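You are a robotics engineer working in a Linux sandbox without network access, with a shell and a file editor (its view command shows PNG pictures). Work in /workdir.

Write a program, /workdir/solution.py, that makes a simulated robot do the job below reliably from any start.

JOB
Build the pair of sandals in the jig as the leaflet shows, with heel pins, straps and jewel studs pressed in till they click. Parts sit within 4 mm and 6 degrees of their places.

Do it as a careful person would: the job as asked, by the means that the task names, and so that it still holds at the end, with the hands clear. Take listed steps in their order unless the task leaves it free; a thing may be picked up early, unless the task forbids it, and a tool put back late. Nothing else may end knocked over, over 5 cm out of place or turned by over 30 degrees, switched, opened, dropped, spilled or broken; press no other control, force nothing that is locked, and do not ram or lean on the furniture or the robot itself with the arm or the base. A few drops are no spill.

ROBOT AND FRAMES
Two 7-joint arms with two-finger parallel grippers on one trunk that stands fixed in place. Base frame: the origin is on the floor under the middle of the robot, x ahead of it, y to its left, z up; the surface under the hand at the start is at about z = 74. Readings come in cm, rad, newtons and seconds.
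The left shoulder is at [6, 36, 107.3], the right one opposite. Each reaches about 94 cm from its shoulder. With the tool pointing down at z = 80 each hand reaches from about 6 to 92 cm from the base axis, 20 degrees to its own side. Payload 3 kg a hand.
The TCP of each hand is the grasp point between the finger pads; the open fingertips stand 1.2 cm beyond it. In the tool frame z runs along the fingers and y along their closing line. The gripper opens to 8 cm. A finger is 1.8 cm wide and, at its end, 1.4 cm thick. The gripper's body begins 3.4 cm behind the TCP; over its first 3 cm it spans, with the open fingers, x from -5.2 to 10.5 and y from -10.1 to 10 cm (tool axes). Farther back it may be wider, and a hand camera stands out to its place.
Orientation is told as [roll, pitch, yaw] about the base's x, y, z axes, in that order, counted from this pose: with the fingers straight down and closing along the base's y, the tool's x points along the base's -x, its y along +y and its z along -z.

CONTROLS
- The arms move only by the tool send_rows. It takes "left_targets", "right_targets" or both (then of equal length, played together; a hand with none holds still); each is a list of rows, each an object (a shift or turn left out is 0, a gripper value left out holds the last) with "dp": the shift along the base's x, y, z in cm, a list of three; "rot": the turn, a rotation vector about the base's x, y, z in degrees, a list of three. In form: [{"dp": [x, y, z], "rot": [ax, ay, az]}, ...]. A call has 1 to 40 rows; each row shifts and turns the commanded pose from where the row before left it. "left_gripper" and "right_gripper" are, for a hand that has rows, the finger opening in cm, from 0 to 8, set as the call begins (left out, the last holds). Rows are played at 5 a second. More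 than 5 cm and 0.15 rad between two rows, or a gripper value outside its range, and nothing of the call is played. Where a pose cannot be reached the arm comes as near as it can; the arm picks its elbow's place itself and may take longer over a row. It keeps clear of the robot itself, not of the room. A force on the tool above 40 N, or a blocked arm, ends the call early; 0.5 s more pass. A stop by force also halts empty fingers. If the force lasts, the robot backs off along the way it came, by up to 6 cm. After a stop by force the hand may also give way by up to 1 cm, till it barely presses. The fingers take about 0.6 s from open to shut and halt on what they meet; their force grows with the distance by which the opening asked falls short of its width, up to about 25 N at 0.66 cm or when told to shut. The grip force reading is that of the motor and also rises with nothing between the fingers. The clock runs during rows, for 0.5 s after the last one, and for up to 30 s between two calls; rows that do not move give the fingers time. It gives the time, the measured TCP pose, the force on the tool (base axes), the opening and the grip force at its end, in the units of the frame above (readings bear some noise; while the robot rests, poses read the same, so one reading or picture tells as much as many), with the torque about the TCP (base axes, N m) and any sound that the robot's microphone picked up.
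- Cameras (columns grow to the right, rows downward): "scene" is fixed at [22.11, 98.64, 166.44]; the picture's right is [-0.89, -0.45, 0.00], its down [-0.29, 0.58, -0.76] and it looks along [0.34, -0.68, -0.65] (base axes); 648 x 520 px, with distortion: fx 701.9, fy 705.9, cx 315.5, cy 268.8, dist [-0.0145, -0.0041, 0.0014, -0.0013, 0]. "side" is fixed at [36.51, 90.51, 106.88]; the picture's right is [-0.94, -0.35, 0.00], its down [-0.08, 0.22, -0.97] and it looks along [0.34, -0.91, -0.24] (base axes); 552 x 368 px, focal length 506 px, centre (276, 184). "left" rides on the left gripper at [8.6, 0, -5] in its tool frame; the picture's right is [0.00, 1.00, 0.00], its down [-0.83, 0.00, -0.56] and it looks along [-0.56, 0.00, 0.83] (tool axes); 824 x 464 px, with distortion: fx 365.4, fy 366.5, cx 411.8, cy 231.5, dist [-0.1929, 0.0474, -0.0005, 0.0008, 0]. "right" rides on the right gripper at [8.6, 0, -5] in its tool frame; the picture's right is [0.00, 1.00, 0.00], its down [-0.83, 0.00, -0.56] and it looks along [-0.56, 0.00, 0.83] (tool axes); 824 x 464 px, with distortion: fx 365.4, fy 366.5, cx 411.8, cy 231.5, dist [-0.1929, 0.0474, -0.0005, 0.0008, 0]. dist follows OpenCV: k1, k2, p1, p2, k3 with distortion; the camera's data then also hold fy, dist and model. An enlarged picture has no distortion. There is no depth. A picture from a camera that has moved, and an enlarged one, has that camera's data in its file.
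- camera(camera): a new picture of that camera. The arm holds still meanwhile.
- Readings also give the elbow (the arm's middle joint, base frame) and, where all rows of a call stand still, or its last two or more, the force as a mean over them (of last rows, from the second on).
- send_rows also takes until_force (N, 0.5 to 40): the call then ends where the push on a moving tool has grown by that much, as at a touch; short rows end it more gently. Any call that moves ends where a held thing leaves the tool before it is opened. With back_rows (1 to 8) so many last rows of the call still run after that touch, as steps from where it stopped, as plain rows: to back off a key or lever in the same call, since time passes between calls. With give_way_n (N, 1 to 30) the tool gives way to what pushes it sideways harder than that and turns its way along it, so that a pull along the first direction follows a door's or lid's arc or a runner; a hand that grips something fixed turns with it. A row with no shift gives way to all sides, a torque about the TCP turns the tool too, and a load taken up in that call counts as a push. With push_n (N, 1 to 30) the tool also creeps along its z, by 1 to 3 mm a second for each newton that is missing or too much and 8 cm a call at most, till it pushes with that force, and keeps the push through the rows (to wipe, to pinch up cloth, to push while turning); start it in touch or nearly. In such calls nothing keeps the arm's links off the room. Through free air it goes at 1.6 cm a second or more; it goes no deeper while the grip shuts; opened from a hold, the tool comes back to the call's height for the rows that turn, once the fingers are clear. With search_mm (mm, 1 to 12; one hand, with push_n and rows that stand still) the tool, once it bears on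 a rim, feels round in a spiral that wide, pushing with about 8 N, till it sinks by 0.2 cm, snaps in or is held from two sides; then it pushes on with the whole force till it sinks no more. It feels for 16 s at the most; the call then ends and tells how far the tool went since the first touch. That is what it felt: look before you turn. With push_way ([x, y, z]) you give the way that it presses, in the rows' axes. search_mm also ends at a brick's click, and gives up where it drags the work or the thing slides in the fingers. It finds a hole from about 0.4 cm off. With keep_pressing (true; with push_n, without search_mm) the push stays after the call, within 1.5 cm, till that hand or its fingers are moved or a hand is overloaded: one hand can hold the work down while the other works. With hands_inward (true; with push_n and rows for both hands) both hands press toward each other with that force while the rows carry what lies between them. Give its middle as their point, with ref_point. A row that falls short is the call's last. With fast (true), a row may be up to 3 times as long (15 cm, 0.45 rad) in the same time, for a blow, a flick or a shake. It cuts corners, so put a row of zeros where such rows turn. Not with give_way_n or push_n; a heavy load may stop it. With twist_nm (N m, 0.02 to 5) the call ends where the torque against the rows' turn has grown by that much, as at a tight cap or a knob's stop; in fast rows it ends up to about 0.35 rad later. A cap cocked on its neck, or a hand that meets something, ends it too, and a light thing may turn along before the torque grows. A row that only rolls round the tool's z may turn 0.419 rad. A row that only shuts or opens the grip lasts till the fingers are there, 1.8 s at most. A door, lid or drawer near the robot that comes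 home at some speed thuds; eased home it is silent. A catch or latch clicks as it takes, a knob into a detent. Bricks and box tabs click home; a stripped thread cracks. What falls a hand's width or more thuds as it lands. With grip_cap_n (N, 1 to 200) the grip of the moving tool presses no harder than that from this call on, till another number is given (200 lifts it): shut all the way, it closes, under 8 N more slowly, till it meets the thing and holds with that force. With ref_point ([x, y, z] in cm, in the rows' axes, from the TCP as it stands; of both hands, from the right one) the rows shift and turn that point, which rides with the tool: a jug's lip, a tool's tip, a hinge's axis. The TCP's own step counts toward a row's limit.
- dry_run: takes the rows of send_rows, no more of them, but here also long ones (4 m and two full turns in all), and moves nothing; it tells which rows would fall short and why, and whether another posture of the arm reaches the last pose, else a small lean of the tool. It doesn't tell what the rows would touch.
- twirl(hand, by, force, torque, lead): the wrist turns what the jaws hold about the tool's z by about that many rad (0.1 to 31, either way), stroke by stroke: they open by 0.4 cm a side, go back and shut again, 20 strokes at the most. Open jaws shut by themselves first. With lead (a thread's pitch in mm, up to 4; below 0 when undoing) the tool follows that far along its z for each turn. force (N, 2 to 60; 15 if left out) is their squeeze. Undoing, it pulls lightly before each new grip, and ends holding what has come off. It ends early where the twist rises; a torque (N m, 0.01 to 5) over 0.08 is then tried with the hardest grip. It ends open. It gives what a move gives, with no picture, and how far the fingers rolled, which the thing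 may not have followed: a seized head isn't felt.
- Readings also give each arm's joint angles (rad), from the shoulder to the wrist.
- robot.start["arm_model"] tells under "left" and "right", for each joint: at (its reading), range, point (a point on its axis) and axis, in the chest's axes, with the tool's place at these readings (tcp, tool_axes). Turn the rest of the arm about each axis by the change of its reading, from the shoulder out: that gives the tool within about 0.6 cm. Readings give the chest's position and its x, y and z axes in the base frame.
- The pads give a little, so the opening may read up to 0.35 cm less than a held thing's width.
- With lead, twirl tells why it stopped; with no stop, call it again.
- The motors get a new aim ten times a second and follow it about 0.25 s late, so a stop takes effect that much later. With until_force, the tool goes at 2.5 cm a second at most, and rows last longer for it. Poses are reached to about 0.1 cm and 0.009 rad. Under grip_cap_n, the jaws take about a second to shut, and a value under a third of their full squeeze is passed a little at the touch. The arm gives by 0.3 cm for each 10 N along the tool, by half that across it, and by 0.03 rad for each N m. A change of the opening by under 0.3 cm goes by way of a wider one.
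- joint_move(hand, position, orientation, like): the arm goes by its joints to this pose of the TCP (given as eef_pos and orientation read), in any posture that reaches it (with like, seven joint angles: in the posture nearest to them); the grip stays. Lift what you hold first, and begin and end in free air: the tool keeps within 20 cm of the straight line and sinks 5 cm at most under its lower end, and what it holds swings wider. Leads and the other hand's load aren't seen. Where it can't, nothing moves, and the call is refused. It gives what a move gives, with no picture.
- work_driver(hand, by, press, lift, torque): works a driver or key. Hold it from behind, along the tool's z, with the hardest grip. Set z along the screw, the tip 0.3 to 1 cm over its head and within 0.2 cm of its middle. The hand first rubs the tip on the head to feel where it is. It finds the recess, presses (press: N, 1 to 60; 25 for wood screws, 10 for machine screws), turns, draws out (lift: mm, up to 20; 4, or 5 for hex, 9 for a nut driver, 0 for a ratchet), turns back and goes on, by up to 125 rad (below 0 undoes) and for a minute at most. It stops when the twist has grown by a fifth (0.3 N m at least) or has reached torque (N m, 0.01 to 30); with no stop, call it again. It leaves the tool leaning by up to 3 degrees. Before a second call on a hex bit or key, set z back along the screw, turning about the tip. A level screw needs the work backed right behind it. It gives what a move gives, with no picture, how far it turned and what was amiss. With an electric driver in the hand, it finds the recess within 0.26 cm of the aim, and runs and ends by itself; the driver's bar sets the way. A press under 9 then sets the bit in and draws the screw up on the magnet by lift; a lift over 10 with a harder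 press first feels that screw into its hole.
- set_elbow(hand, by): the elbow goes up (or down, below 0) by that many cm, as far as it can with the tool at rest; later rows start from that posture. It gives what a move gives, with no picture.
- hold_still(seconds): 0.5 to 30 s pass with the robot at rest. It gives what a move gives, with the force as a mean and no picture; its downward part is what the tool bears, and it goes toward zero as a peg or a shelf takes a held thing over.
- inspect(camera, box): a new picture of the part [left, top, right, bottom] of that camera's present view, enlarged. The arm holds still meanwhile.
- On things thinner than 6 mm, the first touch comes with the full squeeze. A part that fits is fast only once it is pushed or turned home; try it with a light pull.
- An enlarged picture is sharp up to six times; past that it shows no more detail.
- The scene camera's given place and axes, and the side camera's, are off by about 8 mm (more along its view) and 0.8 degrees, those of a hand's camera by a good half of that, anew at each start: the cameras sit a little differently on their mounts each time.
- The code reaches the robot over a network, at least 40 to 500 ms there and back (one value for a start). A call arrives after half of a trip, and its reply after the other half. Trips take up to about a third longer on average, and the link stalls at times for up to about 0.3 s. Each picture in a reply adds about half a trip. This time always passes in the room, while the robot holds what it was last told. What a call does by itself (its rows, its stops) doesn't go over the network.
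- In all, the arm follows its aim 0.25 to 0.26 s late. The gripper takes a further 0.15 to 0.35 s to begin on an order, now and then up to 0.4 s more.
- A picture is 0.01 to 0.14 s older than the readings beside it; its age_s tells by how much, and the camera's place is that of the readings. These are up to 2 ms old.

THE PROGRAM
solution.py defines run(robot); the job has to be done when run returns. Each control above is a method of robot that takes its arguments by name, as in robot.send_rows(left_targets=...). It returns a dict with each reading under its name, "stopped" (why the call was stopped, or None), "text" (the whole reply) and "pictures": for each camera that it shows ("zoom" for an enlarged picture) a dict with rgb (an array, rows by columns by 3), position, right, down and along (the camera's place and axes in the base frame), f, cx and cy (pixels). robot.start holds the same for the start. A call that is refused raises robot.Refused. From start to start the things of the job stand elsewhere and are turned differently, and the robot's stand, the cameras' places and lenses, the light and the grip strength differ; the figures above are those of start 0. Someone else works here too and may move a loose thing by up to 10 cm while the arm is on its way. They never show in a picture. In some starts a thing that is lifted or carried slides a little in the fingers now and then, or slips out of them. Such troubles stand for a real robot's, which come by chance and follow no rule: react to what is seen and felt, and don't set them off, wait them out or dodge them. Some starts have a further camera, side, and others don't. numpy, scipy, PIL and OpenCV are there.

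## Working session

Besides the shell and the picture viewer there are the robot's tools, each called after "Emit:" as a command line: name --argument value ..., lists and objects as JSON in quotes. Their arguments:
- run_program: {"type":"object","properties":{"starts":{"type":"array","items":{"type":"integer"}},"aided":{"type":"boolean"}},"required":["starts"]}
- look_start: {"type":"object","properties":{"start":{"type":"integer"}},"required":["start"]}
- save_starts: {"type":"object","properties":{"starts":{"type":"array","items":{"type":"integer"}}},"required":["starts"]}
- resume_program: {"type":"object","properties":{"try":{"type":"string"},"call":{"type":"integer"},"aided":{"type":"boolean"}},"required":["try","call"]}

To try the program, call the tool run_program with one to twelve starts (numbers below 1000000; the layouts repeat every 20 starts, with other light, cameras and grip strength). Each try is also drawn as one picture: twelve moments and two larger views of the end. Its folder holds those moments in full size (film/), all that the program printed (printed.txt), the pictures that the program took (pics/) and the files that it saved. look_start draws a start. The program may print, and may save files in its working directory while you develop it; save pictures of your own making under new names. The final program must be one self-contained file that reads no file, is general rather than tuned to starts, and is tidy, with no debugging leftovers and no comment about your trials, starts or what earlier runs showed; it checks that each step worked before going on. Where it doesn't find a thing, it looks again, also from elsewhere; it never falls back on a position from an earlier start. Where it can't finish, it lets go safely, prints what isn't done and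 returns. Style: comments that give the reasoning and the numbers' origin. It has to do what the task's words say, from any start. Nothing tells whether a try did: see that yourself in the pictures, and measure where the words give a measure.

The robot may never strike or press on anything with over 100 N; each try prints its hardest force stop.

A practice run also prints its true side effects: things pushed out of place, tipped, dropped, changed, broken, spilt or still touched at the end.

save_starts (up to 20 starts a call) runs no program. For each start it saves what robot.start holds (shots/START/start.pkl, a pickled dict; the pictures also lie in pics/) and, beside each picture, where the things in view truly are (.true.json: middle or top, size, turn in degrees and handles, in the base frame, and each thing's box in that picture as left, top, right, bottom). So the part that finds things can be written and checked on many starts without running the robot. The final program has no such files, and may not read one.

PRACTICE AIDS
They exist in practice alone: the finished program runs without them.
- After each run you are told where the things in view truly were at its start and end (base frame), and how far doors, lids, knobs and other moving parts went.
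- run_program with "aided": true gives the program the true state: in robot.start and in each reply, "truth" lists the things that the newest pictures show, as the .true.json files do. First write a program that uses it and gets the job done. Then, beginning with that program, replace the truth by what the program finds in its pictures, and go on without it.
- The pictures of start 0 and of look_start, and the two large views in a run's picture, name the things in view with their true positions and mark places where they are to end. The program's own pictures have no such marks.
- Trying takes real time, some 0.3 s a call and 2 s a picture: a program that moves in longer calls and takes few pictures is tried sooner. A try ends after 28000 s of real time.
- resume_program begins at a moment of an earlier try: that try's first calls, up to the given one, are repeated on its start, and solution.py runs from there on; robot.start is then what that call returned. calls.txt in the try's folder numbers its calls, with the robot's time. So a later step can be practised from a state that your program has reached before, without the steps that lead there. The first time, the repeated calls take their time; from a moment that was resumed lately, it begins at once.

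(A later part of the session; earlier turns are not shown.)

```bash
cd /workdir; cat src/g_cell.py; cat tools/x_dev.py; cat tools/lg.sh
```

```text
# ---------------------------------------------------------------- getting about and looking

# Where the left camera looks for an overview (x, y, heading, slant); the right one mirrors it. Every spot
# that a hand can reach is seen from the front and from a side, with about 13 pixels to a cm.
SURVEY = np.array([(-3, 14, 0, 15), (-3, 38, 0, 15), (15, 38, 0, 18), (12, 14, 0, 18), (24, 14, 0, 25), (33, 31, 0, 33),
                   (30, 27, -70, 30), (10, 4, -90, 30), (6, 32, -90, 24), (6, 36, 90, 24), (32, 33, 60, 30)])
AREA = np.array([(-20, -48), (47, 48)])
TABLE = 74      # its height in the base frame, as the robot's data give it


class Cell:
    """The two arms at the bench: how they get about, and how they find the parts."""

    def __init__(self, robot):
        pictures = robot.start["pictures"]
        base, _ = find_bench([View(pictures[name]) for name in ("left", "right", "scene")], TABLE)
        self.link, self.bench = Link(robot), Bench()
        self.arms = [Arm(self.link, hand, base) for hand in HANDS]
        self.surveys, self.calibrated = 0, False
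        self.mishaps = Trouble, robot.Refused, ValueError       # the last where a picture shows too little to fit
        self.lost = []      # spots near which a part has gone missing

    def other(self, arm):
        return self.arms[arm is self.arms[0]]

    def resting(self, *without):
        return self.bench.others(*without, *(arm.load.part for arm in self.arms if arm.load))

    def loose(self):
        return [part for part in self.resting() if not part.fitted]

    def ground(self, *without):
        return self.bench.bare.bearing(self.resting(*without))

    def go(self, arm, goal, opening=None):
        """Takes a hand to a pose; the other one makes room first if it is idle and in the way."""
        other, ground = self.other(arm), self.ground()
        if not other.load and other.misses(self.parking(other)) > 1:
            path = SIDE[arm.hand] * (goal[1, 3] - other.tool()[1, 3]) > 0 and arm.route(goal, ground, other.tool())
            if not path or not arm.can_follow(path):
                self.park(other)
        path, shift = arm.any_route(goal, ground, other.tool())
        if not path:
            raise Trouble(f"there is no clear way for the {arm.hand} hand")
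        arm.move(path, shift, opening)

    def parking(self, arm):
        """Out to the side, before the shoulder and 27 cm above the table."""
        return pose(apply(inverse(arm.base), (42, 57 * SIDE[arm.hand], 101)), TOOL_DOWN)

    def park(self, arm):
        goal = self.parking(arm)
        if arm.misses(goal) > 1:
            path, shift = arm.any_route(goal, self.ground())
            arm.move(path or [shifted(arm.tool(), 10 * Z - 10 * X), goal], shift or 2)
        if arm.wound_up():
            arm.unwind()

    def rise(self, arm, back=0.0):
        """Takes an empty hand back along its fingers, then up till they can open or shut freely."""
        away, ground = arm.tool() @ pose(-back * Z), self.ground()
        room = min(headroom(ground, away[None], opening, 0.3)[0] for opening in (0, 3, 6, 8))
        if back or room < 1:
            arm.move([away, shifted(away, Z * np.clip(1.5 - room, 1.5, 12))], 1.2)

    def survey(self):
        """Both hands take pictures of the whole bench at once; each survey does so from other stops."""
        views, ground = [], self.ground()
        for arm in self.arms * (self.surveys > 0):
            self.park(arm)
        for x, y, heading, slant in SURVEY + np.array([(0, 0, 0, 0), (-4, 4, 25, 5), (3, 2, -25, -4)])[self.surveys % 3]:
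            rows = {}
            for arm in self.arms:
                goal = viewpoint(np.array([x, y * SIDE[arm.hand], 0]), 28.5, heading * SIDE[arm.hand], slant)
                path = np.isfinite(arm.solve(goal[None], ground)[1][0]) and arm.route(goal, ground)
                if path:
                    rows[arm.hand] = arm.rows(divided(arm.tool(), path, 4.5, 8))
            if rows:
                self.link.play(rows, rest=2, **{hand + "_gripper": 8 for hand in rows})
                views += [arm.look() for arm in self.arms if arm.hand in rows]
        self.surveys += 1
        return views

    def calibrate(self, views):
        """Ties each arm's readings and camera to the bench; each arm has its own small errors."""
        fits = [calibrate([view for view in views if view.hand == arm.hand], arm.base, arm.mount) for arm in self.arms]
        if min(score for *_, score in fits) < 0.5:
            for arm in self.arms:
                arm.base, _ = find_bench(views, TABLE)
            raise Trouble("the jig and the racks aren't where they seemed to be")
        for arm, (base, mount, _) in zip(self.arms, fits):
            own = [view for view in views if view.hand == arm.hand]
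            arm.base, arm.mount, arm.cast = base, mount, np.median([view.off_colour() for view in own], axis=0)
            for view in own:
                view.pose, view.cast = inverse(arm.base) @ view.pose, arm.cast
        self.bench.find_leaflet(views)
        self.calibrated = True

    def take_vantage(self, arm, points, blockers, eyes, distances, slants, axes=(1, 1, 1)):
        """Takes a camera to where it sees most of some points, and crosswise, in these axes, to how other eyes do."""
        target, other, ground = (points.min(axis=0) + points.max(axis=0)) / 2, self.other(arm), self.ground()
        points = points[::max(1, len(points) // 60)]
        spots = np.array(list(itertools.product(distances, range(-140, 141, 20), slants)))
        tools = np.array([viewpoint(target, *spot) for spot in spots])
        joints, strain = arm.solve(tools, ground)
        free = (headroom(ground, tools, 8, 1.5) > 1.5) & (strain < 1.5) & ((hands_gap(tools, other.tool()) > 2.5) | (not other.load))
        if free.any():
            cost = 0.2 * strain + 0.06 * np.abs(joints - arm.read("joint angles")).max(axis=1) + 0.3 * spots[:, 0] / distances[0]
            tools, cost, blockers = tools[free], cost[free], np.concatenate(blockers)
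            seen = np.array([arm.would_see(tool, points, blockers) for tool in tools])
            sights, fresh = unit((target - (tools @ CAMERA)[:, :3, 3]) * axes), 0.87        # the sine of 60 degrees
            for eye in eyes:
                fresh = np.minimum(fresh, np.linalg.norm(np.cross(sights, unit((target - eye) * axes)), axis=1))
            for tool in tools[np.argsort(cost - seen / max(seen.max(), 0.01) * fresh)[:6]]:
                path = arm.route(tool, ground, other.tool() if other.load else None)
                if path and (not other.load or arm.can_follow(path)):
                    return self.go(arm, tool, 8)
        raise Trouble(f"the {arm.hand} camera can't get a view")

    def look_round(self, points, count, margin, without=(), views=()):
        """Adds enlarged pictures of some points from so many new sides."""
        middle, views = points.mean(axis=0), list(views)
        arm = min(self.arms, key=lambda a: np.linalg.norm(a.tool()[:2, 3] - middle[:2]) - 2 * SIDE[a.hand] * apply(a.base, middle)[1])
        distance = max(17, 1.7 * np.linalg.norm(points - middle, axis=1).max())
        for _ in range(count):
            self.take_vantage(arm, points + 0.1 * Z, self.bench.blockers(self.resting(*without), middle),
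                              [view.pose[:3, 3] for view in views], (distance, distance + 8), (15, 30, 45))
            views.append(arm.look(points, margin))
        return views

    def examine(self, part):
        """Reads a part anew from close by. If it isn't there, it counts as missing."""
        views = self.look_round(part.points(), 2, 2.5, [part])
        reading = self.bench.read_again(part, views, thorough=True)
        if reading.score < CLEAR:
            views = self.look_round(part.points(), 1, 3.5, [part], views)
            reading = self.bench.read_again(part, views, thorough=True)
        part.examined = True
        if reading.score > SEEN:
            part.adopt(reading)
        elif not part.fitted:
            self.bench.parts.remove(part)
            self.bench.phantoms.append(part)
            if not self.search_close(views, part.centre()):
                self.lost.append(part.centre())

    def examine_unclear(self):
        for part in self.resting():
            if part.score < CLEAR and not part.examined:
                self.examine(part)

    def search_close(self, views, spot):
        """Searches close pictures for the missing parts, and tells whether they showed any."""
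        count = len(self.bench.parts)
        reach = 5 + max(SHAPES[name].radius for name in self.bench.missing())
        self.bench.search(views, spot[:2] - reach, spot[:2] + reach)
        return len(self.bench.parts) > count

    def take_stock(self, views, low, high):
        """Strikes out the loose parts that these pictures don't bear out, then finds the missing ones.

        Whatever is unclear gets a look from close by.
        """
        for part in self.loose():
            if (low < part.centre()[:2]).all() and (part.centre()[:2] < high).all():
                reading = self.bench.judge(part.name, part.at, views, self.resting(part), self.ground(part))
                if len(reading.views) > 1 and (reading.score < 0.4 or apart(part.shape, part.at, reading.at) > 0.8):
                    self.bench.parts.remove(part)
        doubts, visited = self.bench.search(views, low, high), []
        self.examine_unclear()
        for doubt in doubts:
            fresh = all(np.linalg.norm(doubt.centre() - spot) > 4 for spot in visited)
            if doubt.name in self.bench.missing() and fresh and len(visited) < 4 and doubt.score > 0.15:
                visited.append(doubt.centre())
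                self.search_close(self.look_round(doubt.points(), 3, 3.5), doubt.centre())

    def find_lost(self):
        """Someone may have moved a part by up to 10 cm, and one that falls mostly rolls no farther."""
        while self.lost:
            spot, count = self.lost.pop(), len(self.bench.missing())
            if count:
                around = np.r_[ring(circle(*spot[:2], 12, 12), 0), ring(circle(*spot[:2], 6, 6), 0)]
                around[:, 2] = np.minimum(self.bench.bare.at(around, 0), 6) + 0.5
                reach = 13 + max(SHAPES[name].radius for name in self.bench.missing())
                self.take_stock(self.look_round(around, 4, 3), spot[:2] - reach, spot[:2] + reach)
                if len(self.bench.missing()) >= count and not self.lost:
                    self.take_stock(self.survey(), *AREA)
# ======================= development wrapper (never in the final file)
import os as _os, json as _json, pickle as _pk, time as _time, traceback as _tb
try:
    import threadpoolctl as _tp; _tp.threadpool_limits(1)
except Exception: pass
cv2.setNumThreads(1)
np.set_printoptions(precision=2, suppress=True, linewidth=200)
_CFG = {}
class _D: calls = 0; t = 0; f = None; nview = 0; t0 = _time.time(); job = None
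def _log(*a):
    _D.f.write('%4d %4.0f %4.0f ' % (_D.calls, _D.t, _time.time() - _D.t0) + ' '.join(str(x) for x in a) + '\n'); _D.f.flush()
def _eul(M): return np.r_[M[:3, 3], Rotation.from_matrix(M[:3, :3]).as_euler('xyz', degrees=True)].round(2)
def _six(M): return np.r_[M[:3, 3], np.degrees(Rotation.from_matrix(M[:3, :3]).as_rotvec())].round(2)
class _Robot:
    def __init__(s, r): s._r = r; s.start = r.start; s.Refused = r.Refused
    def __getattr__(s, n):
        f = getattr(s._r, n)
        def g(**k):
            _D.calls += 1
            try: r = f(**k)
            except s._r.Refused as e: _log('   REFUSED', n, e); raise
            _D.t = r.get('time_s', _D.t)
            extra = {a: b for a, b in r.items() if a not in s._known and not a.startswith(('left', 'right')) and n != 'dry_run'}
            if n == 'send_rows':
                h = 'left' if 'left_targets' in k else 'right'
                if r['stopped'] or extra or any(x in k for x in ('until_force', 'push_n')) or _CFG.get('verbose'):
                    _log('      rows', h, len(k[h + '_targets']), {a: b for a, b in k.items() if 'targets' not in a}, 'stop:', r['stopped'] and r['stopped'].replace("; the commanded pose now lies on the row's line, as far along as the tool got", '').replace('the force on the tool changed by as much as was asked', 'TOUCH'), 'F', r[h + '_wrist_force'], 'op', r[h + '_opening'], {a: b for a, b in extra.items() if not a.startswith('stopped in')}, (r['text'].split('time_s')[0][-300:].strip(), r[h + '_eef_pos']) if 'push_n' in k else '')
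            if n == 'dry_run' and 'every row' not in r['text']: _log('      dry', r['text'])
            if r.get('truth'): s.truth = r['truth']
            return r
        return g
    _known = {'stopped', 'text', 'time_s', 'chest position', 'chest axes', 'truth', 'pictures'}
def _vid(v):
    if not hasattr(v, 'file'):
        _D.nview += 1; v.file = _os.path.abspath('v%03d.pkl' % _D.nview)
    if not _os.path.exists(v.file):
        d = dict(v.__dict__, levels={}, coats={}, votes=None); d['rgb'] = cv2.imencode('.png', v.rgb, [cv2.IMWRITE_PNG_COMPRESSION, 1])[1]; d['valid'] = np.packbits(v.valid)
        _pk.dump(d, open(v.file, 'wb'))
    return v.file
def _vload(f, cache={}):
    if f not in cache:
        v = View.__new__(View); v.__dict__.update(_pk.load(open(f, 'rb'))); v.rgb = cv2.imdecode(v.rgb, 1)
        v.valid = np.unpackbits(v.valid)[:v.rgb.size // 3].reshape(v.rgb.shape[:2]); cache[f] = v
    return cache[f]
def _pd(p): return dict({k: v for k, v in p.__dict__.items() if k != 'shape'}, views=[_vid(v) for v in p.views])
def _pl(d):
    p = Part(d['name'], d['at']); p.__dict__.update(d); p.views = [_vload(f) for f in d['views']]; return p
def _save(j):
    ix = j.bench.parts.index
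    d = dict(calls=_D.calls, start=j.link.robot.start, readings={k: v for k, v in j.link.readings.items() if k != 'pictures'}, leaf=j.bench.clutter[-1], parts=[_pd(p) for p in j.bench.parts],
             phantoms=[_pd(p) for p in j.bench.phantoms], job={k: v for k, v in j.__dict__.items() if k not in ('link', 'bench', 'arms', 'seats', 'mishaps')},
             arms=[dict(base=a.base, mount=a.mount, cast=a.cast, offsets=a.offsets, pictured=a.pictured, load=a.load and (ix(a.load.part),) + tuple(a.load[1:])) for a in j.arms],
             seats=[dict({k: v for k, v in s.__dict__.items() if k not in ('step', 'support', 'nominal', 'earlier', 'usual')}, part=s.part and ix(s.part)) for s in j.seats])
    st = _os.path.abspath('start.pkl')
    if not _os.path.exists(st): _pk.dump(d['start'], open(st, 'wb'))
    d['start'] = st; _pk.dump(d, open('ck%04d.pkl' % _D.calls, 'wb'))
def _load(robot, f):
    d = _pk.load(open(f, 'rb')); robot.start = _pk.load(open(d['start'], 'rb'))
    global find_bench
    keep, find_bench = find_bench, lambda *a: (pose(), 1)
    j = Job(robot); find_bench = keep
    j.link.readings = d['readings']; j.bench.put_up(d['leaf']); j.__dict__.update(d['job'])
    j.bench.parts = [_pl(p) for p in d['parts']]; j.bench.phantoms = [_pl(p) for p in d['phantoms']]
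    for a, x in zip(j.arms, d['arms']):
        a.__dict__.update(x); a.load = x['load'] and Load(j.bench.parts[x['load'][0]], *x['load'][1:])
    for s, x in zip(j.seats, d['seats']):
        s.__dict__.update(x); s.part = None if x['part'] is None else j.bench.parts[x['part']]
    _D.calls = d['calls']; return j
def _hd(h): return '%s w%.1f/%.1f th%d lean%d yaw%d c%.1f' % (h.arm.hand[0], h.width, h.opening, angle(h.grip[:3, 2], -Z), angle(h.tool[:3, 2], -Z), _eul(h.tool @ pose(rotation=TOOL_DOWN))[5], h.cost)
def _wrap(cls, name, before=None, after=None):
    f = getattr(cls, name)
    def g(self, *a, **k):
        c = before(self, *a, **k) if before else None
        r = f(self, *a, **k)
        if after: after(self, r, c, *a, **k)
        return r
    setattr(cls, name, g)
class _Stop(Exception): pass
def _ck(j):
    _save(j)
    if sum(s.part is not None for s in j.seats) >= _CFG.get('seats', 99) or _D.setbacks >= _CFG.get('setbacks', 99) or _time.time() - _D.t0 > _CFG.get('seconds', 1e9): raise _Stop
def _items(name, items):
    _pk.dump(items, open('o%04d_%s.pkl' % (_D.calls, name), 'wb'))
def _install():
    _D.setbacks = 0
    global print
    _p = print
    def print(*a):
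        _log('##', *a); _D.setbacks += a[0].startswith('Setback')
        if not a[0].startswith('Done'): _p(_D.calls, *a)
    _wrap(Job, 'put_right', _ck)
    _wrap(Arm, 'look', None, lambda s, r, c, *a, **k: (setattr(_D, 'last', (getattr(_D, 'last', []) + [r])[-4:]), s.mount[0, 3] and _vid(r)))
    _wrap(Cell, 'calibrate', None, lambda s, r, c, v: _log('calibrated', [_vid(x)[-8:-4] for x in v][::21], [(_six(a.base), _six(a.mount)) for a in s.arms], 'leaf', s.bench.clutter[-1][0, :, 1].mean().round(1)))
    _wrap(Bench, 'search', lambda s, *a: len(s.parts), lambda s, r, c, v, lo, hi: _log('search', lo, hi, [_vid(x)[-8:-4] for x in v][-4:], ''.join('\n          + %s %s %.2f' % (p.name, _eul(p.at), p.score) for p in s.parts[c:]), 'missing', s.missing(), [(p.name, p.centre().round(), round(p.score, 2)) for p in r[:4]]))
    def ex(s, r, c, p):
        _log('examined', c, '->', p.name, _eul(p.at), '%.2f' % p.score, p in s.bench.parts, [_vid(v)[-8:-4] for v in _D.last[-3:]]); _items('examine', ([_vid(v) for v in p.views], [(p.name, p.at)]))
    _wrap(Cell, 'examine', lambda s, p: '%s %s %.2f' % (p.name, _eul(p.at), p.score), ex)
    _wrap(Job, 'carry_out', lambda s, p, pl, seat: _log('PLAN', p.name, _eul(p.at), '->', seat, '%.1f' % pl.cost, _hd(pl.pick), '|', _hd(pl.put), '' if pl.meeting is None else 'HANDOVER %s' % _eul(pl.meeting)))
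    def cf(s, r, c, p, arm):
        _log('   confirm', (_six(p.at @ inverse(c))[3:]), (p.at - c)[:3, 3]); _items('confirm', ([_vid(_D.last[-1])], [(p.name, p.at)]))
    _wrap(Worker, 'confirm', lambda s, p, arm: p.at.copy(), cf)
    _wrap(Worker, 'close_on', None, lambda s, r, c, p, h, t: _log('   closed', h.arm.read('opening'), 'of %.2f' % h.width, 'grip', h.arm.read('gripper_force'), 'off', _six(inverse(t) @ h.arm.tool())))
    def ml(s, r, c, arm, views, *a):
        _log('   load %.2f' % r, (arm.load.at - c)[:3, 3], _six(arm.load.at @ inverse(c))[3:], [_vid(v)[-8:-4] for v in views]); _items('load', ([_vid(v) for v in views], [(arm.load.part.name, arm.tool() @ arm.load.at)]))
    _wrap(Worker, 'measure_load', lambda s, arm, v, *a: arm.load.at.copy(), ml)
    def mb(s, r, c, seat, arm):
        sp = seat.support and seat.support.part
        _log('   support', _eul(sp.at) if sp else _six(seat.jig), 'part', _eul(arm.load.part.at)); _items('both', ([_vid(v) for v in r], [(arm.load.part.name, arm.load.part.at)] + ([(sp.name, sp.at)] if sp else [('jig', seat.jig)])))
    _wrap(Worker, 'measure_both', None, mb)
    _wrap(Worker, 'let_go', lambda s, arm, o: _log('   let go at', _eul(arm.tool() @ arm.load.at)))
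    def ins(s, r, c, seat, p):
        _log('   seat', np.round(seat.error(p), 2), _eul(p.at), 'wanted', _eul(seat.pose())); _items('seat', ([_vid(v) for v in p.views], [(p.name, p.at)]))
    _wrap(Worker, 'inspect_seat', None, ins)
    _wrap(Worker, 'shove', lambda s, p, sh: _log('SHOVE', p.name, _eul(p.at), sh.arm.hand, 'c%.1f' % sh.cost, sh.travel.round(1), sh.opening, 'lean %d' % angle(sh.start[:3, 2], -Z), _eul(sh.start)))
    _wrap(Arm, 'unwind', lambda s: (_log('UNWIND', s.hand, s.read('joint angles'), s.read('elbow')), s.tool())[1], lambda s, r, c: _log('   unwound', s.read('joint angles'), s.read('elbow'), _six(inverse(c) @ s.tool()), s.link.readings['stopped'], s.link.readings['text'][:200]))
    _wrap(Job, 'take_note', lambda s, t: isinstance(t, ValueError) and _log(_tb.format_exc()))
    _wrap(Worker, 'press', None, lambda s, r, c, *a: _log('   pressed', s.link.clicks))
    if _CFG.get('verbose'):
        _wrap(Arm, 'follow', None, lambda s, r, c, path, *a, **k: path and _log('         arrival', _six(inverse(path[-1]) @ s.tool())))
    global fit
    _fit = fit
    if _CFG.get('fits'):
        def fit(shape, *a, **k):
            r = _fit(shape, *a, **k)
            who = __import__('sys')._getframe(1).f_code.co_name
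            if who not in ('judge', 'find_leaflet'): _log('         fit' if who != 'look_over' else '   final', who, '%.2f %.2f' % r[1:], _eul(r[0]) if who == 'look_over' else '')
            return r
_real_run = run
def run(robot):
    _CFG.update(_json.load(open('/workdir/devcfg.json'))); _D.f = open('log.txt', 'w'); _install(); robot = _Robot(robot)
    try:
        if _CFG.get('resume'):
            j = _load(robot, _CFG['resume'])
            if _CFG.get('code'): exec(open(_CFG['code']).read(), dict(globals(), j=j, robot=robot)); return
            j.work(); j.leave()
        else: _real_run(robot)
    except _Stop: _log('stopped by config')
    except Exception: _log(_tb.format_exc()); print('CRASH', _tb.format_exc()[-600:])
    _log('end, cpu %.0f' % _time.process_time(), 'rss', __import__('resource').getrusage(0).ru_maxrss // 1000)
#!/bin/bash
# lg.sh RUN [from] [to] [v]: condensed log
f=$(ls -d /workdir/runs/$1*)/log.txt
if [ -z "$4" ]; then P='arrival|  fit |confirm|closed|^ +\+ |calibrated|rows .*stop: None.*\{\} *$|rows .*TOUCH.*\{\} *$'; else P='  fit |^ +\+ '; fi
awk -v a=${2:-0} -v b=${3:-99999} '($1+0>=a && $1+0<=b) || $1+0==0' $f | grep -Ev "$P" | sed -E 's/ +/ /g; s/^ ?([0-9]+) [0-9]+ [0-9]+/\1/; s/\[ /[/g; s/ \]/]/g' | cut -c1-${W:-190}
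```

```bash
cd /workdir; cat src/h_work.py
```

```text
# ---------------------------------------------------------------- handling a part

JIG_SHAPE = Shape(JIG + STEEL, step=0.15)
HOVER = 1.6     # cm between a part and its support while the two are measured


def between_pads(part, tool, width):
    """Whether a part reaches at least 0.2 cm in between the pads; by less than that it slips out."""
    x, y, z = apply(inverse(tool), part.points()).T
    return ((np.abs(x) < 0.9) & (np.abs(y) < width / 2 + 0.3) & (z < FINGERTIP - 0.2)).any()


class Shifted(Trouble):
    def __init__(self, seat):
        super().__init__(f"the {seat} doesn't lie as it did")
        self.seat = seat


class Worker(Cell):
    """Picks parts up, passes them on, lays them aside, seats them and presses them home."""

    def __init__(self, robot):
        super().__init__(robot)
        self.seats = []
        for step, side in itertools.product(STEPS, HANDS):
            self.seats.append(Seat(step, side, self.seats))

    def table_holds(self, part, grips, ground, arm, among=None, lifts=(0, 0.1, 0.25)):
        """For each grip, the best way for an arm to lay a part on the table; what it then takes to seat it counts too."""
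        usual, result = grips_of(part.name), {}
        seats = [seat.usual_holds(self.bench.bare, self.arms) for seat in self.seats if seat.name == part.name and not seat.part]
        numbers = np.unique([number for puts in seats for _, number in puts]).astype(int)
        for cost, at in table_spots(part, ground, arm.hand):
            holds = grips.holds(at, ground, [arm], lifts, among)
            picks = usual.holds(at, ground, self.arms, among=numbers) if holds and len(numbers) else {}
            onward = min([plan.cost for puts in seats for plan in usual.plans(picks, puts)] + [7])
            for key, hold in holds.items():
                total = hold.cost + cost + 0.6 * onward
                if key not in result or total < result[key].cost:
                    result[key] = hold._replace(cost=total)
        return result

    def pick(self, part, hold):
        arm = hold.arm
        self.go(arm, shifted(hold.tool @ pose(-RUN_IN * Z), 3 * Z), hold.opening)
        tool = self.confirm(part, arm) @ hold.tool
        self.close_on(part, hold, tool)
        if arm.follow([shifted(arm.tool(), 2.2 * Z)], 0.5, until_force=15) and arm.tool()[2, 3] < tool[2, 3] + 1.5:
            self.let_go(arm, hold.opening)
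            raise Trouble(f"the {part.name} is caught on something")
        view = arm.look(apply(arm.tool() @ arm.load.at, part.shape.hull))
        score = self.measure_load(arm, [view], inverse(hold.square) @ hold.grip)
        if score < 0.35 or not between_pads(part, shifted(arm.tool(), 0.15 * arm.tool()[:3, 2]), hold.width):
            arm.feel(tool, TOUCH)
            self.let_go(arm, hold.opening)
            raise Trouble(f"the {part.name} isn't in the hand as it should be")

    def confirm(self, part, arm):
        """Checks from just above it that a part still lies as it did; returns the small shift in its reading."""
        view = arm.look(apply(part.at, part.shape.hull))
        blockers = self.bench.blockers(self.resting(part), part.centre())
        _, score, visible = fit(part.shape, part.at, [view], NARROWING[2:], slack(0.08, 1.5), blockers)
        reading = self.bench.read_again(part, part.views[:3] + [view])
        new = twin(part.shape, reading.at, part.at)
        if (score < 0.45 and visible > 0.2) or apart(part.shape, part.at, new) > 0.4:
            raise Trouble(f"the {part.name} doesn't lie as it did")
        change, part.at = new @ inverse(part.at), new
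        return change

    def close_on(self, part, hold, tool):
        """Brings the open fingers round a part and shuts them. They may touch what it lies on."""
        arm = hold.arm
        arm.move([tool @ pose(-RUN_IN * Z)], 1.5)
        if arm.feel(tool, TOUCH):
            short = max(apply(inverse(arm.tool()), tool[:3, 3])[2], 0)
            tool = tool @ pose(-(short + 0.03) * Z)
            if short > 0.4 or not between_pads(part, tool, hold.width):
                self.rise(arm, RUN_IN - short)
                raise Trouble(f"the hand met something on its way to the {part.name}")
        arm.settle(tool)
        arm.follow([], opening=0, rest=3)
        skew = angle(hold.grip[:3, 1], hold.square[:3, 1])        # a skewed part gets narrower if it turns square
        if not hold.width - 0.45 - skew / 25 < arm.read("opening") < hold.width + 0.3 + skew / 100:
            arm.follow([], opening=max(hold.opening, arm.read("opening") + 0.5), rest=3)
            self.rise(arm, RUN_IN)
            raise Trouble(f"the fingers didn't close on the {part.name} as they should")
        arm.load = Load(part, inverse(arm.tool()) @ part.at, arm.read("opening") + 0.1)

    def let_go(self, arm, opening):
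        """Opens the fingers and takes them away; the part stays where the hand had it."""
        part = arm.load.part
        part.at, part.checks, arm.load = arm.tool() @ arm.load.at, 0, None
        part.doubt()
        arm.follow([], opening=max(opening, arm.read("opening") + 0.5), rest=3)
        self.rise(arm, RUN_IN)

    def measure_load(self, arm, views, square=pose()):
        """Finds how a part really sits in the hand, and tells how much of its outline bears that out.

        If it isn't as expected it has turned square to the pads, slid along them or turned about the closing line.
        """
        part, tool = arm.load.part, arm.tool()
        blockers = self.bench.blockers(self.resting(), tool[:3, 3]) + [a.triangles() for a in self.arms]
        starts = [pose()] + [blend(pose(), square, 0.5), square] * (not np.allclose(square, pose()))
        slips = [pose(rotation=turn(Y, degrees)) for degrees in (7, -7, 15, -15, 30, -30)]
        slips += [pose(shift) for shift in (0.8 * Z, 0.8 * X, -0.8 * X, -0.8 * Z)]
        known, best = slack((0.4, 0.15, 0.4), (4, 10, 4), tool[:3, :3]), None
        for number, slip in enumerate(starts + slips, 1):
            found = fit(part.shape, tool @ slip @ arm.load.at, views, NARROWING[1:], known, blockers, tool[:3, 3])
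            if best is None or found[1] > best[1] + 0.05:
                best = found
            if best[1] > SEEN and number >= len(starts):
                break
        if best[1] > 0.35:
            part.at = twin(part.shape, best[0], tool @ arm.load.at)
            arm.load = arm.load._replace(at=inverse(tool) @ part.at)
        return best[1]

    def lay_down(self, arm):
        """Lowers the held part till it touches the bare table, or till the fingers all but do, and lets go."""
        arm.follow([], rest=2)      # shows whether the part is still there
        part, ground = arm.load.part, self.ground()
        grips = grips_of(part.name).only(arm.load)
        holds = self.table_holds(part, grips, ground, arm, lifts=(0, 0.1, 0.25, 0.5, 1, 2))
        if holds:
            tool = min(holds.values(), key=lambda hold: hold.cost).tool
        else:       # no stance suits the way it is held, so it goes down as it hangs
            spots = [(x, y * SIDE[arm.hand], 0) for x, y in STRIP]
            tools = np.array([pose(spot, arm.tool()[:3, :3]) for spot in spots])
            points = placed(tools, apply(arm.load.at, part.shape.points))
            tool = tools[(ground.at(points, SPARE).max(axis=1) + (points[..., 0].min(axis=1) < TABLE_EDGE + 2)).argmin()]
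        opening, points = min(arm.load.width + 2 * GAP, 8), apply(tool @ arm.load.at, part.shape.points)
        tool = shifted(tool, -Z * min((points[:, 2] - ground.at(points, 0)).min(), headroom(ground, tool[None], opening)[0]))
        self.go(arm, shifted(tool, 2 * Z))
        arm.feel(tool, 3)
        self.let_go(arm, opening)
        level = settled(part.name, part.at, self.ground(part))
        part.at, part.laid = part.at if level is None else level, part.laid + 1

    def shove(self, part, shove):
        """Shoves a part along with a fingertip; where it ends is only roughly known."""
        arm, way = shove.arm, unit(shove.travel)
        self.go(arm, shifted(shove.start, 3 * Z), shove.opening)
        part.doubt()
        if arm.feel(shove.start, TOUCH) and arm.misses(shove.start) > 0.4:
            self.rise(arm, 1)
            raise Trouble(f"the hand met something on its way to the {part.name}")
        start = arm.tool()
        arm.follow([shifted(start, shove.travel + 0.05 * Z)], 0.3, until_force=8)
        part.at = shifted(part.at, way * max((arm.tool() - start)[:3, 3] @ way - 1, 0))
        arm.move([shifted(arm.tool(), 0.2 * Z - 0.5 * way), shifted(arm.tool(), 4 * Z - 0.5 * way)], 1)

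    def pass_on(self, plan):
        """One hand holds the part out, and the other takes it."""
        giver, taker, part = plan.pick.arm, plan.put.arm, plan.pick.arm.load.part
        self.park(taker)
        self.go(giver, twin(part.shape, plan.meeting, plan.meeting @ plan.pick.grip @ giver.load.at) @ inverse(giver.load.at))
        take = plan.meeting @ plan.put.grip
        self.approach(taker, take @ pose(-6 * Z), plan.put.opening)
        try:
            hull = apply(giver.tool() @ giver.load.at, part.shape.hull)
            if self.measure_load(giver, [arm.look(hull) for arm in self.arms]) < 0.4:
                raise Trouble(f"the {part.name} isn't in the hand as it should be")
            self.close_on(part, plan.put, twin(part.shape, part.at, plan.meeting) @ plan.put.grip)
        except Trouble:
            taker.move([take @ pose(-14 * Z)], 2)
            raise
        giver.load = None
        giver.follow([], opening=plan.pick.width + 2 * GAP, rest=3)
        giver.move([giver.tool() @ pose(-3 * Z)], 1)
        giver.move([giver.tool() @ pose(-9 * Z)])
        self.park(giver)
        if self.measure_load(taker, [taker.look(apply(part.at, part.shape.hull))]) < 0.35:
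            raise Trouble(f"the {part.name} isn't in the hand as it should be")

    def approach(self, arm, goal, opening):
        """Goes to a pose close to the other hand, the last stretch along the fingers."""
        path = arm.route(goal @ pose(-9 * Z), self.ground(), self.other(arm).tool())
        if not path:
            raise Trouble(f"there is no clear way for the {arm.hand} hand")
        arm.move(path + [goal], opening=opening)

    def aim(self, seat, hold, height):
        """The tool's pose that has the held part so high over its seat."""
        load = hold.arm.load
        return shifted(twin(load.part.shape, seat.pose(), hold.tool @ load.at), height * Z) @ inverse(load.at)

    def least_height(self, seat, hold):
        """How near to its seat the hand can bring a part, as it now holds it, and still open."""
        tool, load = self.aim(seat, hold, 0), hold.arm.load
        if not hold.arm.may_reach(tool[None])[0]:
            raise Trouble(f"the {hold.arm.hand} arm can't reach the seat as it holds the {load.part.name}")
        room = min(headroom(self.ground(), tool[None], opening)[0] for opening in (load.width, hold.opening))
        if -room > seat.step.lifts[-1] + 0.16:
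            raise Trouble(f"the fingers would be in the way of the {load.part.name}")
        return max(seat.step.lifts[0], -room - 0.04)

    def surroundings(self, seat):
        """The support's edges within 5 cm of a seat."""
        edges = apply(seat.support.part.at, seat.support.part.shape.edge) if seat.support else JIG_SHAPE.edge
        return edges[np.linalg.norm(edges - seat.nominal[:3, 3], axis=1) < 5]

    def watch(self, arm, seat, part):
        """Has the other hand's camera look at a part and its seat, crosswise to this hand's own camera."""
        wanted = np.r_[apply(part.at, part.shape.edge[::1 + len(part.shape.edge) // 300]), self.surroundings(seat)[::2] + 0.05 * Z]
        blockers = self.bench.blockers(self.resting(part), part.centre()) + [arm.triangles()]
        self.take_vantage(self.other(arm), wanted, blockers, [(arm.tool() @ CAMERA)[:3, 3]], (32, 40), (45, 57, 68), (1, 1, 0))

    def measure_both(self, seat, arm):
        """Measures a part and its support in the same two pictures, so that the cameras' errors cancel."""
        part, support = arm.load.part, seat.support.part if seat.support else None
        part.at = arm.tool() @ arm.load.at
        focus = np.r_[apply(part.at, part.shape.hull), self.surroundings(seat)]
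        views = [a.look(focus, 0.7) for a in self.arms]
        if self.measure_load(arm, views) < 0.4:
            raise Trouble(f"the {part.name} isn't in the hand as it should be")
        blockers = self.bench.blockers(self.resting(support), seat.nominal[:3, 3]) + [a.triangles() for a in self.arms]
        blockers.append(part.triangles())
        if support:
            at, score, _ = fit(support.shape, support.at, views, NARROWING[2:], slack(0.12, (0.3, 0.3, 1.5)), blockers,
                               seat.nominal[:3, 3])
            if score < 0.35:
                raise Shifted(seat.support)
            support.at = at
        else:
            seat.jig = fit(JIG_SHAPE, pose(), views, NARROWING[3:], slack(0.06, 0.05), blockers[1:], seat.nominal[:3, 3])[0]
        return views

    def insert(self, seat, hold):
        """Lines the held part up over its seat and lowers it in.

        Once it is in its holes it is never drawn back: it would lift what it sticks in.
        """
        arm, part, step = hold.arm, hold.arm.load.part, seat.step
        self.least_height(seat, hold)
        self.go(arm, self.aim(seat, hold, step.entry + HOVER))
        part.at, self.link.clicks = arm.tool() @ arm.load.at, 0
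        self.watch(arm, seat, part)
        stuck = None
        for _ in range(5):
            try:
                self.measure_both(seat, arm)
            except Shifted:
                if stuck is not None:       # the support has come up with it
                    arm.feel(stuck, TOUCH)
                    self.let_go(arm, hold.opening)
                raise
            lift = self.least_height(seat, hold)
            above, ready = (self.aim(seat, hold, step.entry + height) for height in (HOVER, 0.3))
            if arm.misses(above) > 0.5:
                arm.move([above], 1)
                continue
            arm.move([ready], 0.5, until_force=TOUCH)
            arm.settle(ready)
            arm.follow([self.aim(seat, hold, lift - 0.04)], 0.12, until_force=TOUCH)
            if (arm.tool() @ arm.load.at - seat.pose())[2, 3] < max(lift + 0.2, step.entry - step.guide):
                return self.let_go(arm, hold.opening)
            stuck = arm.tool()
            arm.move([above], 0.6)
        raise Trouble(f"the {part.name} won't go in")

    def inspect_seat(self, seat, part):
        """Reads a part in its seat anew, as both cameras see it."""
        views = [arm.look(apply(part.at, part.shape.hull), 1.5) for arm in self.arms]
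        blockers = self.bench.blockers(self.resting(part), part.centre()) + [arm.triangles() for arm in self.arms]
        place = twin(part.shape, seat.pose(), part.at)
        at, score, _ = max((fit(part.shape, start, views, NARROWING[1:], slack(0.3, 3), blockers)
                            for start in (place, blend(place, part.at, 0.5), part.at)), key=lambda found: found[1])
        if score < 0.45 or painted(part.shape, at, views, blockers) < 0.35:
            raise Trouble(f"the {part.name} isn't in its place")
        part.at, part.views = twin(part.shape, at, place), views

    def press(self, arm, seat, part, forces):
        """Presses on a part's middle with the shut fingers, harder by steps till it clicks."""
        crown = part.shape.skin[np.hypot(*part.shape.skin[:, :2].T) < 0.6, 2].max()
        top, ground = apply(part.at, crown * Z), self.ground(part)
        home = np.r_[top[:2], seat.nominal[2, 3] + crown + FINGERTIP]
        tools = np.array([pose(home, turn(Z, heading) @ TOOL_DOWN) for heading in range(-165, 181, 15)])
        joints, strain = arm.solve(tools, ground)
        cost = strain + 0.3 * np.abs(joints - arm.read("joint angles")).max(axis=1)
        cost += 10 * (headroom(ground, tools, 0, 0.3) < 0.1) + 10 * (hands_gap(tools, self.other(arm).tool()) < 2)
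        tool = tools[cost.argmin()]
        above = shifted(tool, Z * (part.points()[:, 2].max() + FINGERTIP + 0.7 - home[2]))
        self.go(arm, shifted(above, 1.5 * Z), 0)
        arm.move([above], 1)
        arm.follow([shifted(tool, -0.3 * Z)], 0.2, until_force=TOUCH)
        for force in forces:
            arm.follow([], rest=10, push_n=force)
            if self.link.clicks:
                break
        arm.move([shifted(arm.tool(), 4.5 * Z)], 1.5)
        arm.follow([], opening=8, rest=2)
        self.watch(arm, seat, part)
```

```bash
cd /workdir; cat src/i_job.py
```

```text
# ---------------------------------------------------------------- the order of the work

# N, for 2 s each. A pin rubs with 10 N and clicks at about 20; with the arm's sideways drag, the last press
# stays under the robot's stop at 40 N.
PRESSES = (8, 15, 15, 22, 22, 28)
MOVES, SETBACKS = 150, 15       # the job needs about 30 moves; it is given up after so many setbacks at one seat


def on_jig(part):
    """Whether a part lies on the jig, or so near that it would be in the way of the fingers."""
    x, y, _ = part.points().T
    return ((x > -5) & (x < 22) & (np.abs(y) < 11)).any()


def distinct(options):
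    """The cheapest of these options whose picks differ by more than 0.2 rad."""
    kept = []
    for option in sorted(options, key=lambda option: option[0]):
        pick, picks = option[1].pick, [plan.pick for _, plan, _ in kept]
        if len(kept) < 5 and all(pick.arm is not p.arm or np.linalg.norm(turn_between(pick.tool, p.tool)) > 0.2 for p in picks):
            kept.append(option)
    return kept


class Job(Worker):
    """Fills the seats in the leaflet's order, and makes good what goes wrong on the way."""

    def begin(self):
        views = self.survey()
        self.calibrate(views)
        self.take_stock(views, *AREA)

    def open_seats(self):
        return [seat for seat in self.seats if not seat.part]

    def work(self):
        """Makes one move after another; after a setback it first finds out how things stand."""
        setbacks = collections.Counter()
        for _ in range(MOVES):
            try:
                if not self.calibrated:
                    self.begin()
                self.put_right()
                if not self.open_seats():
                    return self.look_over()
                self.advance(self.open_seats()[0])
            except self.mishaps as trouble:
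                print("Setback:", trouble)
                setbacks[len(self.open_seats())] += 1
                if max(setbacks.values()) == SETBACKS:
                    return
                self.take_note(trouble)

    def take_note(self, trouble):
        """What falls may knock the top part off a stack, and what has shifted takes along what lies on it."""
        if isinstance(trouble, Dropped):
            arm, part = trouble.arm, trouble.arm.load.part
            part.at, part.checks, arm.load = arm.tool() @ arm.load.at, 0, None
            below = [seat for seat in self.seats if seat.is_next() and seat.name == part.name and seat.error(part)[0] < 1]
            if below:       # it may well have fallen into its seat
                part.at = twin(part.shape, below[0].pose(), part.at)
                part.doubt()
            else:
                self.bench.parts.remove(part)
                self.lost.append(part.centre())
            for side in HANDS:
                self.reopen([seat for seat in self.seats if seat.side == side and seat.part][-1:])
        if isinstance(trouble, Shifted):
            self.reopen([seat for seat in self.seats[self.seats.index(trouble.seat):] if seat.side == trouble.seat.side])

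    def reopen(self, seats):
        """Has the parts in these seats looked at again; they count as loose unless a pin holds them together."""
        for seat in seats:
            if seat.part:
                seat.part.doubt()
                if not any(s.part and s.side == seat.side and s.name == "pin" for s in self.seats):
                    seat.part.fitted, seat.part.checks, seat.part = False, 0, None

    def free_hands(self):
        for arm in sorted(self.arms, key=lambda arm: bool(arm.load)):
            if arm.overstretched():
                arm.follow([shifted(arm.tool(), Z * max(20 - arm.tool()[2, 3], 0))], 1, until_force=15)
                arm.unwind(4 * Z - 8 * X)
            if arm.load:
                self.lay_down(arm)
            else:
                self.rise(arm)

    def put_right(self):
        """Frees the hands, looks at whatever may no longer be where it was, and finishes what stands in a seat."""
        self.free_hands()
        for arm in self.arms:
            if arm.wound_up():
                self.park(arm)
        self.examine_unclear()
        self.find_lost()
        for seat, part in itertools.product(self.seats, self.loose()):
            if seat.is_next() and not part.fitted and seat.takes(part) and part.checks < (5 if seat.name in SNAPS else 2):
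                self.finish(seat, part, self.arms[HANDS.index(seat.side)])

    def advance(self, seat):
        """One move toward filling a seat."""
        parts = [part for part in self.loose() if part.name == seat.name]
        if not parts:
            self.bench.phantoms.clear()
            self.take_stock(self.survey(), *AREA)
            if seat.name not in [part.name for part in self.loose()]:
                raise Trouble(f"no {seat.name} is to be seen")
            return
        part = max(parts, key=lambda p: 100 * on_jig(p) + SIDE[seat.side] * p.centre()[1])
        in_the_way = [other for other in self.loose() if other is not part and on_jig(other)]
        if in_the_way:
            self.move_part(max(in_the_way, key=lambda p: p.points()[:, 2].max()))
        else:
            self.move_part(part, seat)

    def move_part(self, part, seat=None, waiting=()):
        """Takes a part to its seat, or aside if there is none; or first takes away a part that is in its way."""
        if not part.examined and part.name in ("shank", "stud"):     # the overview shows too little of them
            return self.examine(part)
        neighbours = sorted((p for p in self.loose() if p is not part and p not in waiting),
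                            key=lambda p: cKDTree(p.points()).query(part.points()[::5])[0].min())[:4]
        for other in neighbours:
            points = part.points()
            if (BARE_TABLE.bearing([other]).at(points, 0) > points[:, 2] + 0.5).mean() > 0.02:
                return self.move_part(other, None, (*waiting, part))
        if len(part.failures) > 2 and not part.laid and self.shove_free(part):
            return
        for draws in ([0], [1, 2, 3, 4]):
            for _, plan, goal in distinct([option for draw in draws for option in self.options(part, seat, draw)]):
                if self.within_reach(plan.pick.arm, plan.pick.tool, plan.put.tool if plan.meeting is None else plan.meeting @ plan.pick.grip):
                    return self.carry_out(part, plan, goal)
            for without in [[other] for other in neighbours] + [neighbours]:
                if without and self.options(part, seat, draws[0], without):
                    return self.move_part(without[0], None, (*waiting, part))
        if not self.shove_free(part):
            part.doubt()
            raise Trouble(f"the hands can't get at the {part.name}")

    def shove_free(self, part):
        """Shoves a part to where it is easier to pick up, and tells whether there was a way to."""
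        for shove in shoves(part, self.ground(part), self.arms)[:8]:
            if self.within_reach(shove.arm, shove.start, shifted(shove.start, shove.travel)):
                part.failures.clear()
                self.shove(part, shove)
                return True
        return False

    def options(self, part, seat, draw, without=()):
        """The ways to move a part: each one's cost, its plan, and the seat at which it ends, if it does.

        How a part will sit in a skewed grip isn't known beforehand, so with one it is only laid aside.
        """
        grips, ground = grips_of(part.name, draw), self.ground(part, *without)
        picks = grips.holds(part.at, ground, self.arms)
        for key, hold in picks.items():
            repeats = sum(np.abs(hold.grip - grip).max() < 0.5 for grip in part.failures)
            picks[key] = hold._replace(cost=hold.cost + 1.5 * repeats)
        plans, puts = [], {}
        if seat and not draw:
            puts = grips.holds(seat.pose(), ground, self.arms, seat.step.lifts, upright=3)
            plans = [(plan.cost, plan, seat) for plan in grips.plans(picks, puts)]
            if not puts:
                return []
        if min([plan[0] for plan in plans], default=np.inf) > 4:
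            for arm in self.arms:
                among = np.array([hold.number for hold in grips.cheapest(picks, arm, 50)], int)
                aside = self.table_holds(part, grips, self.ground(*without), arm, among) if len(among) else {}
                plans += [(plan.cost + 2 + 3 * part.laid, plan, None) for plan in grips.plans(picks, aside)]
                if puts and len(among):
                    plans += [(plan.cost + 2.5, plan, seat) for plan in grips.handovers(picks, puts, arm, self.other(arm), ground)]
        return plans

    def within_reach(self, arm, first, then):
        """Asks the robot whether an arm can go to one pose and on to another; its own choice of posture decides that."""
        ground = self.ground()
        self.park(self.other(arm))
        there, onward = (arm.any_route(goal, ground, self.other(arm).tool(), start)[0] for start, goal in ((None, first), (first, then)))
        return bool(there and onward) and arm.can_follow(there + onward)

    def carry_out(self, part, plan, seat):
        part.failures.append(plan.pick.grip)        # struck out again if all goes well
        try:
            self.pick(part, plan.pick)
        finally:
            part.doubt()
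        if plan.meeting is not None:
            self.pass_on(plan)
        if seat:
            self.insert(seat, plan.put)
            self.inspect_seat(seat, part)
            self.finish(seat, part, plan.put.arm)
        else:
            self.lay_down(plan.put.arm)
        part.failures.pop()

    def finish(self, seat, part, arm):
        """Presses a part that stands in its seat home, if it has yet to click or isn't quite down, and checks it.

        A click between two moves may go unheard, so one that stays silent counts as fast after two full presses.
        """
        part.checks += 1
        part.doubt()
        if not seat.takes(part):
            raise Trouble(f"the {part.name} lies beside its place")
        if (seat.name in SNAPS and not self.link.clicks) or seat.error(part)[1] > 0.15:
            self.press(arm, seat, part, PRESSES if seat.name in SNAPS else PRESSES[:1])
            self.inspect_seat(seat, part)
        beside, above = seat.error(part)
        if beside > 0.35 or above > 0.2:
            raise Trouble(f"the {part.name} isn't down in its place")
        if seat.name in SNAPS and not self.link.clicks and part.checks < 2:
            raise Trouble(f"the {part.name} didn't click")
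        seat.part, part.fitted, part.examined, self.link.clicks = part, True, True, 0
        print("Done:", seat)

    def look_over(self):
        """Measures the parts on top of each sandal once more, against the job's 0.4 cm and 6 degrees."""
        for side in HANDS:
            seats = [seat for seat in self.seats if seat.side == side][-5:]
            views = self.look_round(np.vstack([seat.part.points() for seat in seats]), 2, 1, [seat.part for seat in seats])
            for seat in seats:
                part = seat.part
                blockers = self.bench.blockers(self.resting(part), part.centre())
                at, score, _ = fit(part.shape, part.at, views, NARROWING[1:], slack(0.3, 3), blockers)
                place = twin(part.shape, seat.nominal, at)
                off = np.linalg.norm(apply(at, part.shape.centre) - apply(place, part.shape.centre))
                if score < 0.4 or off > 0.4 or np.degrees(np.linalg.norm(turn_between(place, at))) > 6:
                    print(f"Not sure: the {seat} looks out of its place")

    def leave(self):
        """Lays down what is still held, takes both hands clear, and tells what isn't done."""
        for step in [self.free_hands] * 2 + [functools.partial(self.park, arm) for arm in self.arms * 2]:
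            try:
                step()
            except self.mishaps as trouble:
                print("Setback:", trouble)
                self.take_note(trouble)
        for seat in self.open_seats():
            print("Not done:", seat)


def run(robot):
    job = Job(robot)
    job.work()
    job.leave()
```

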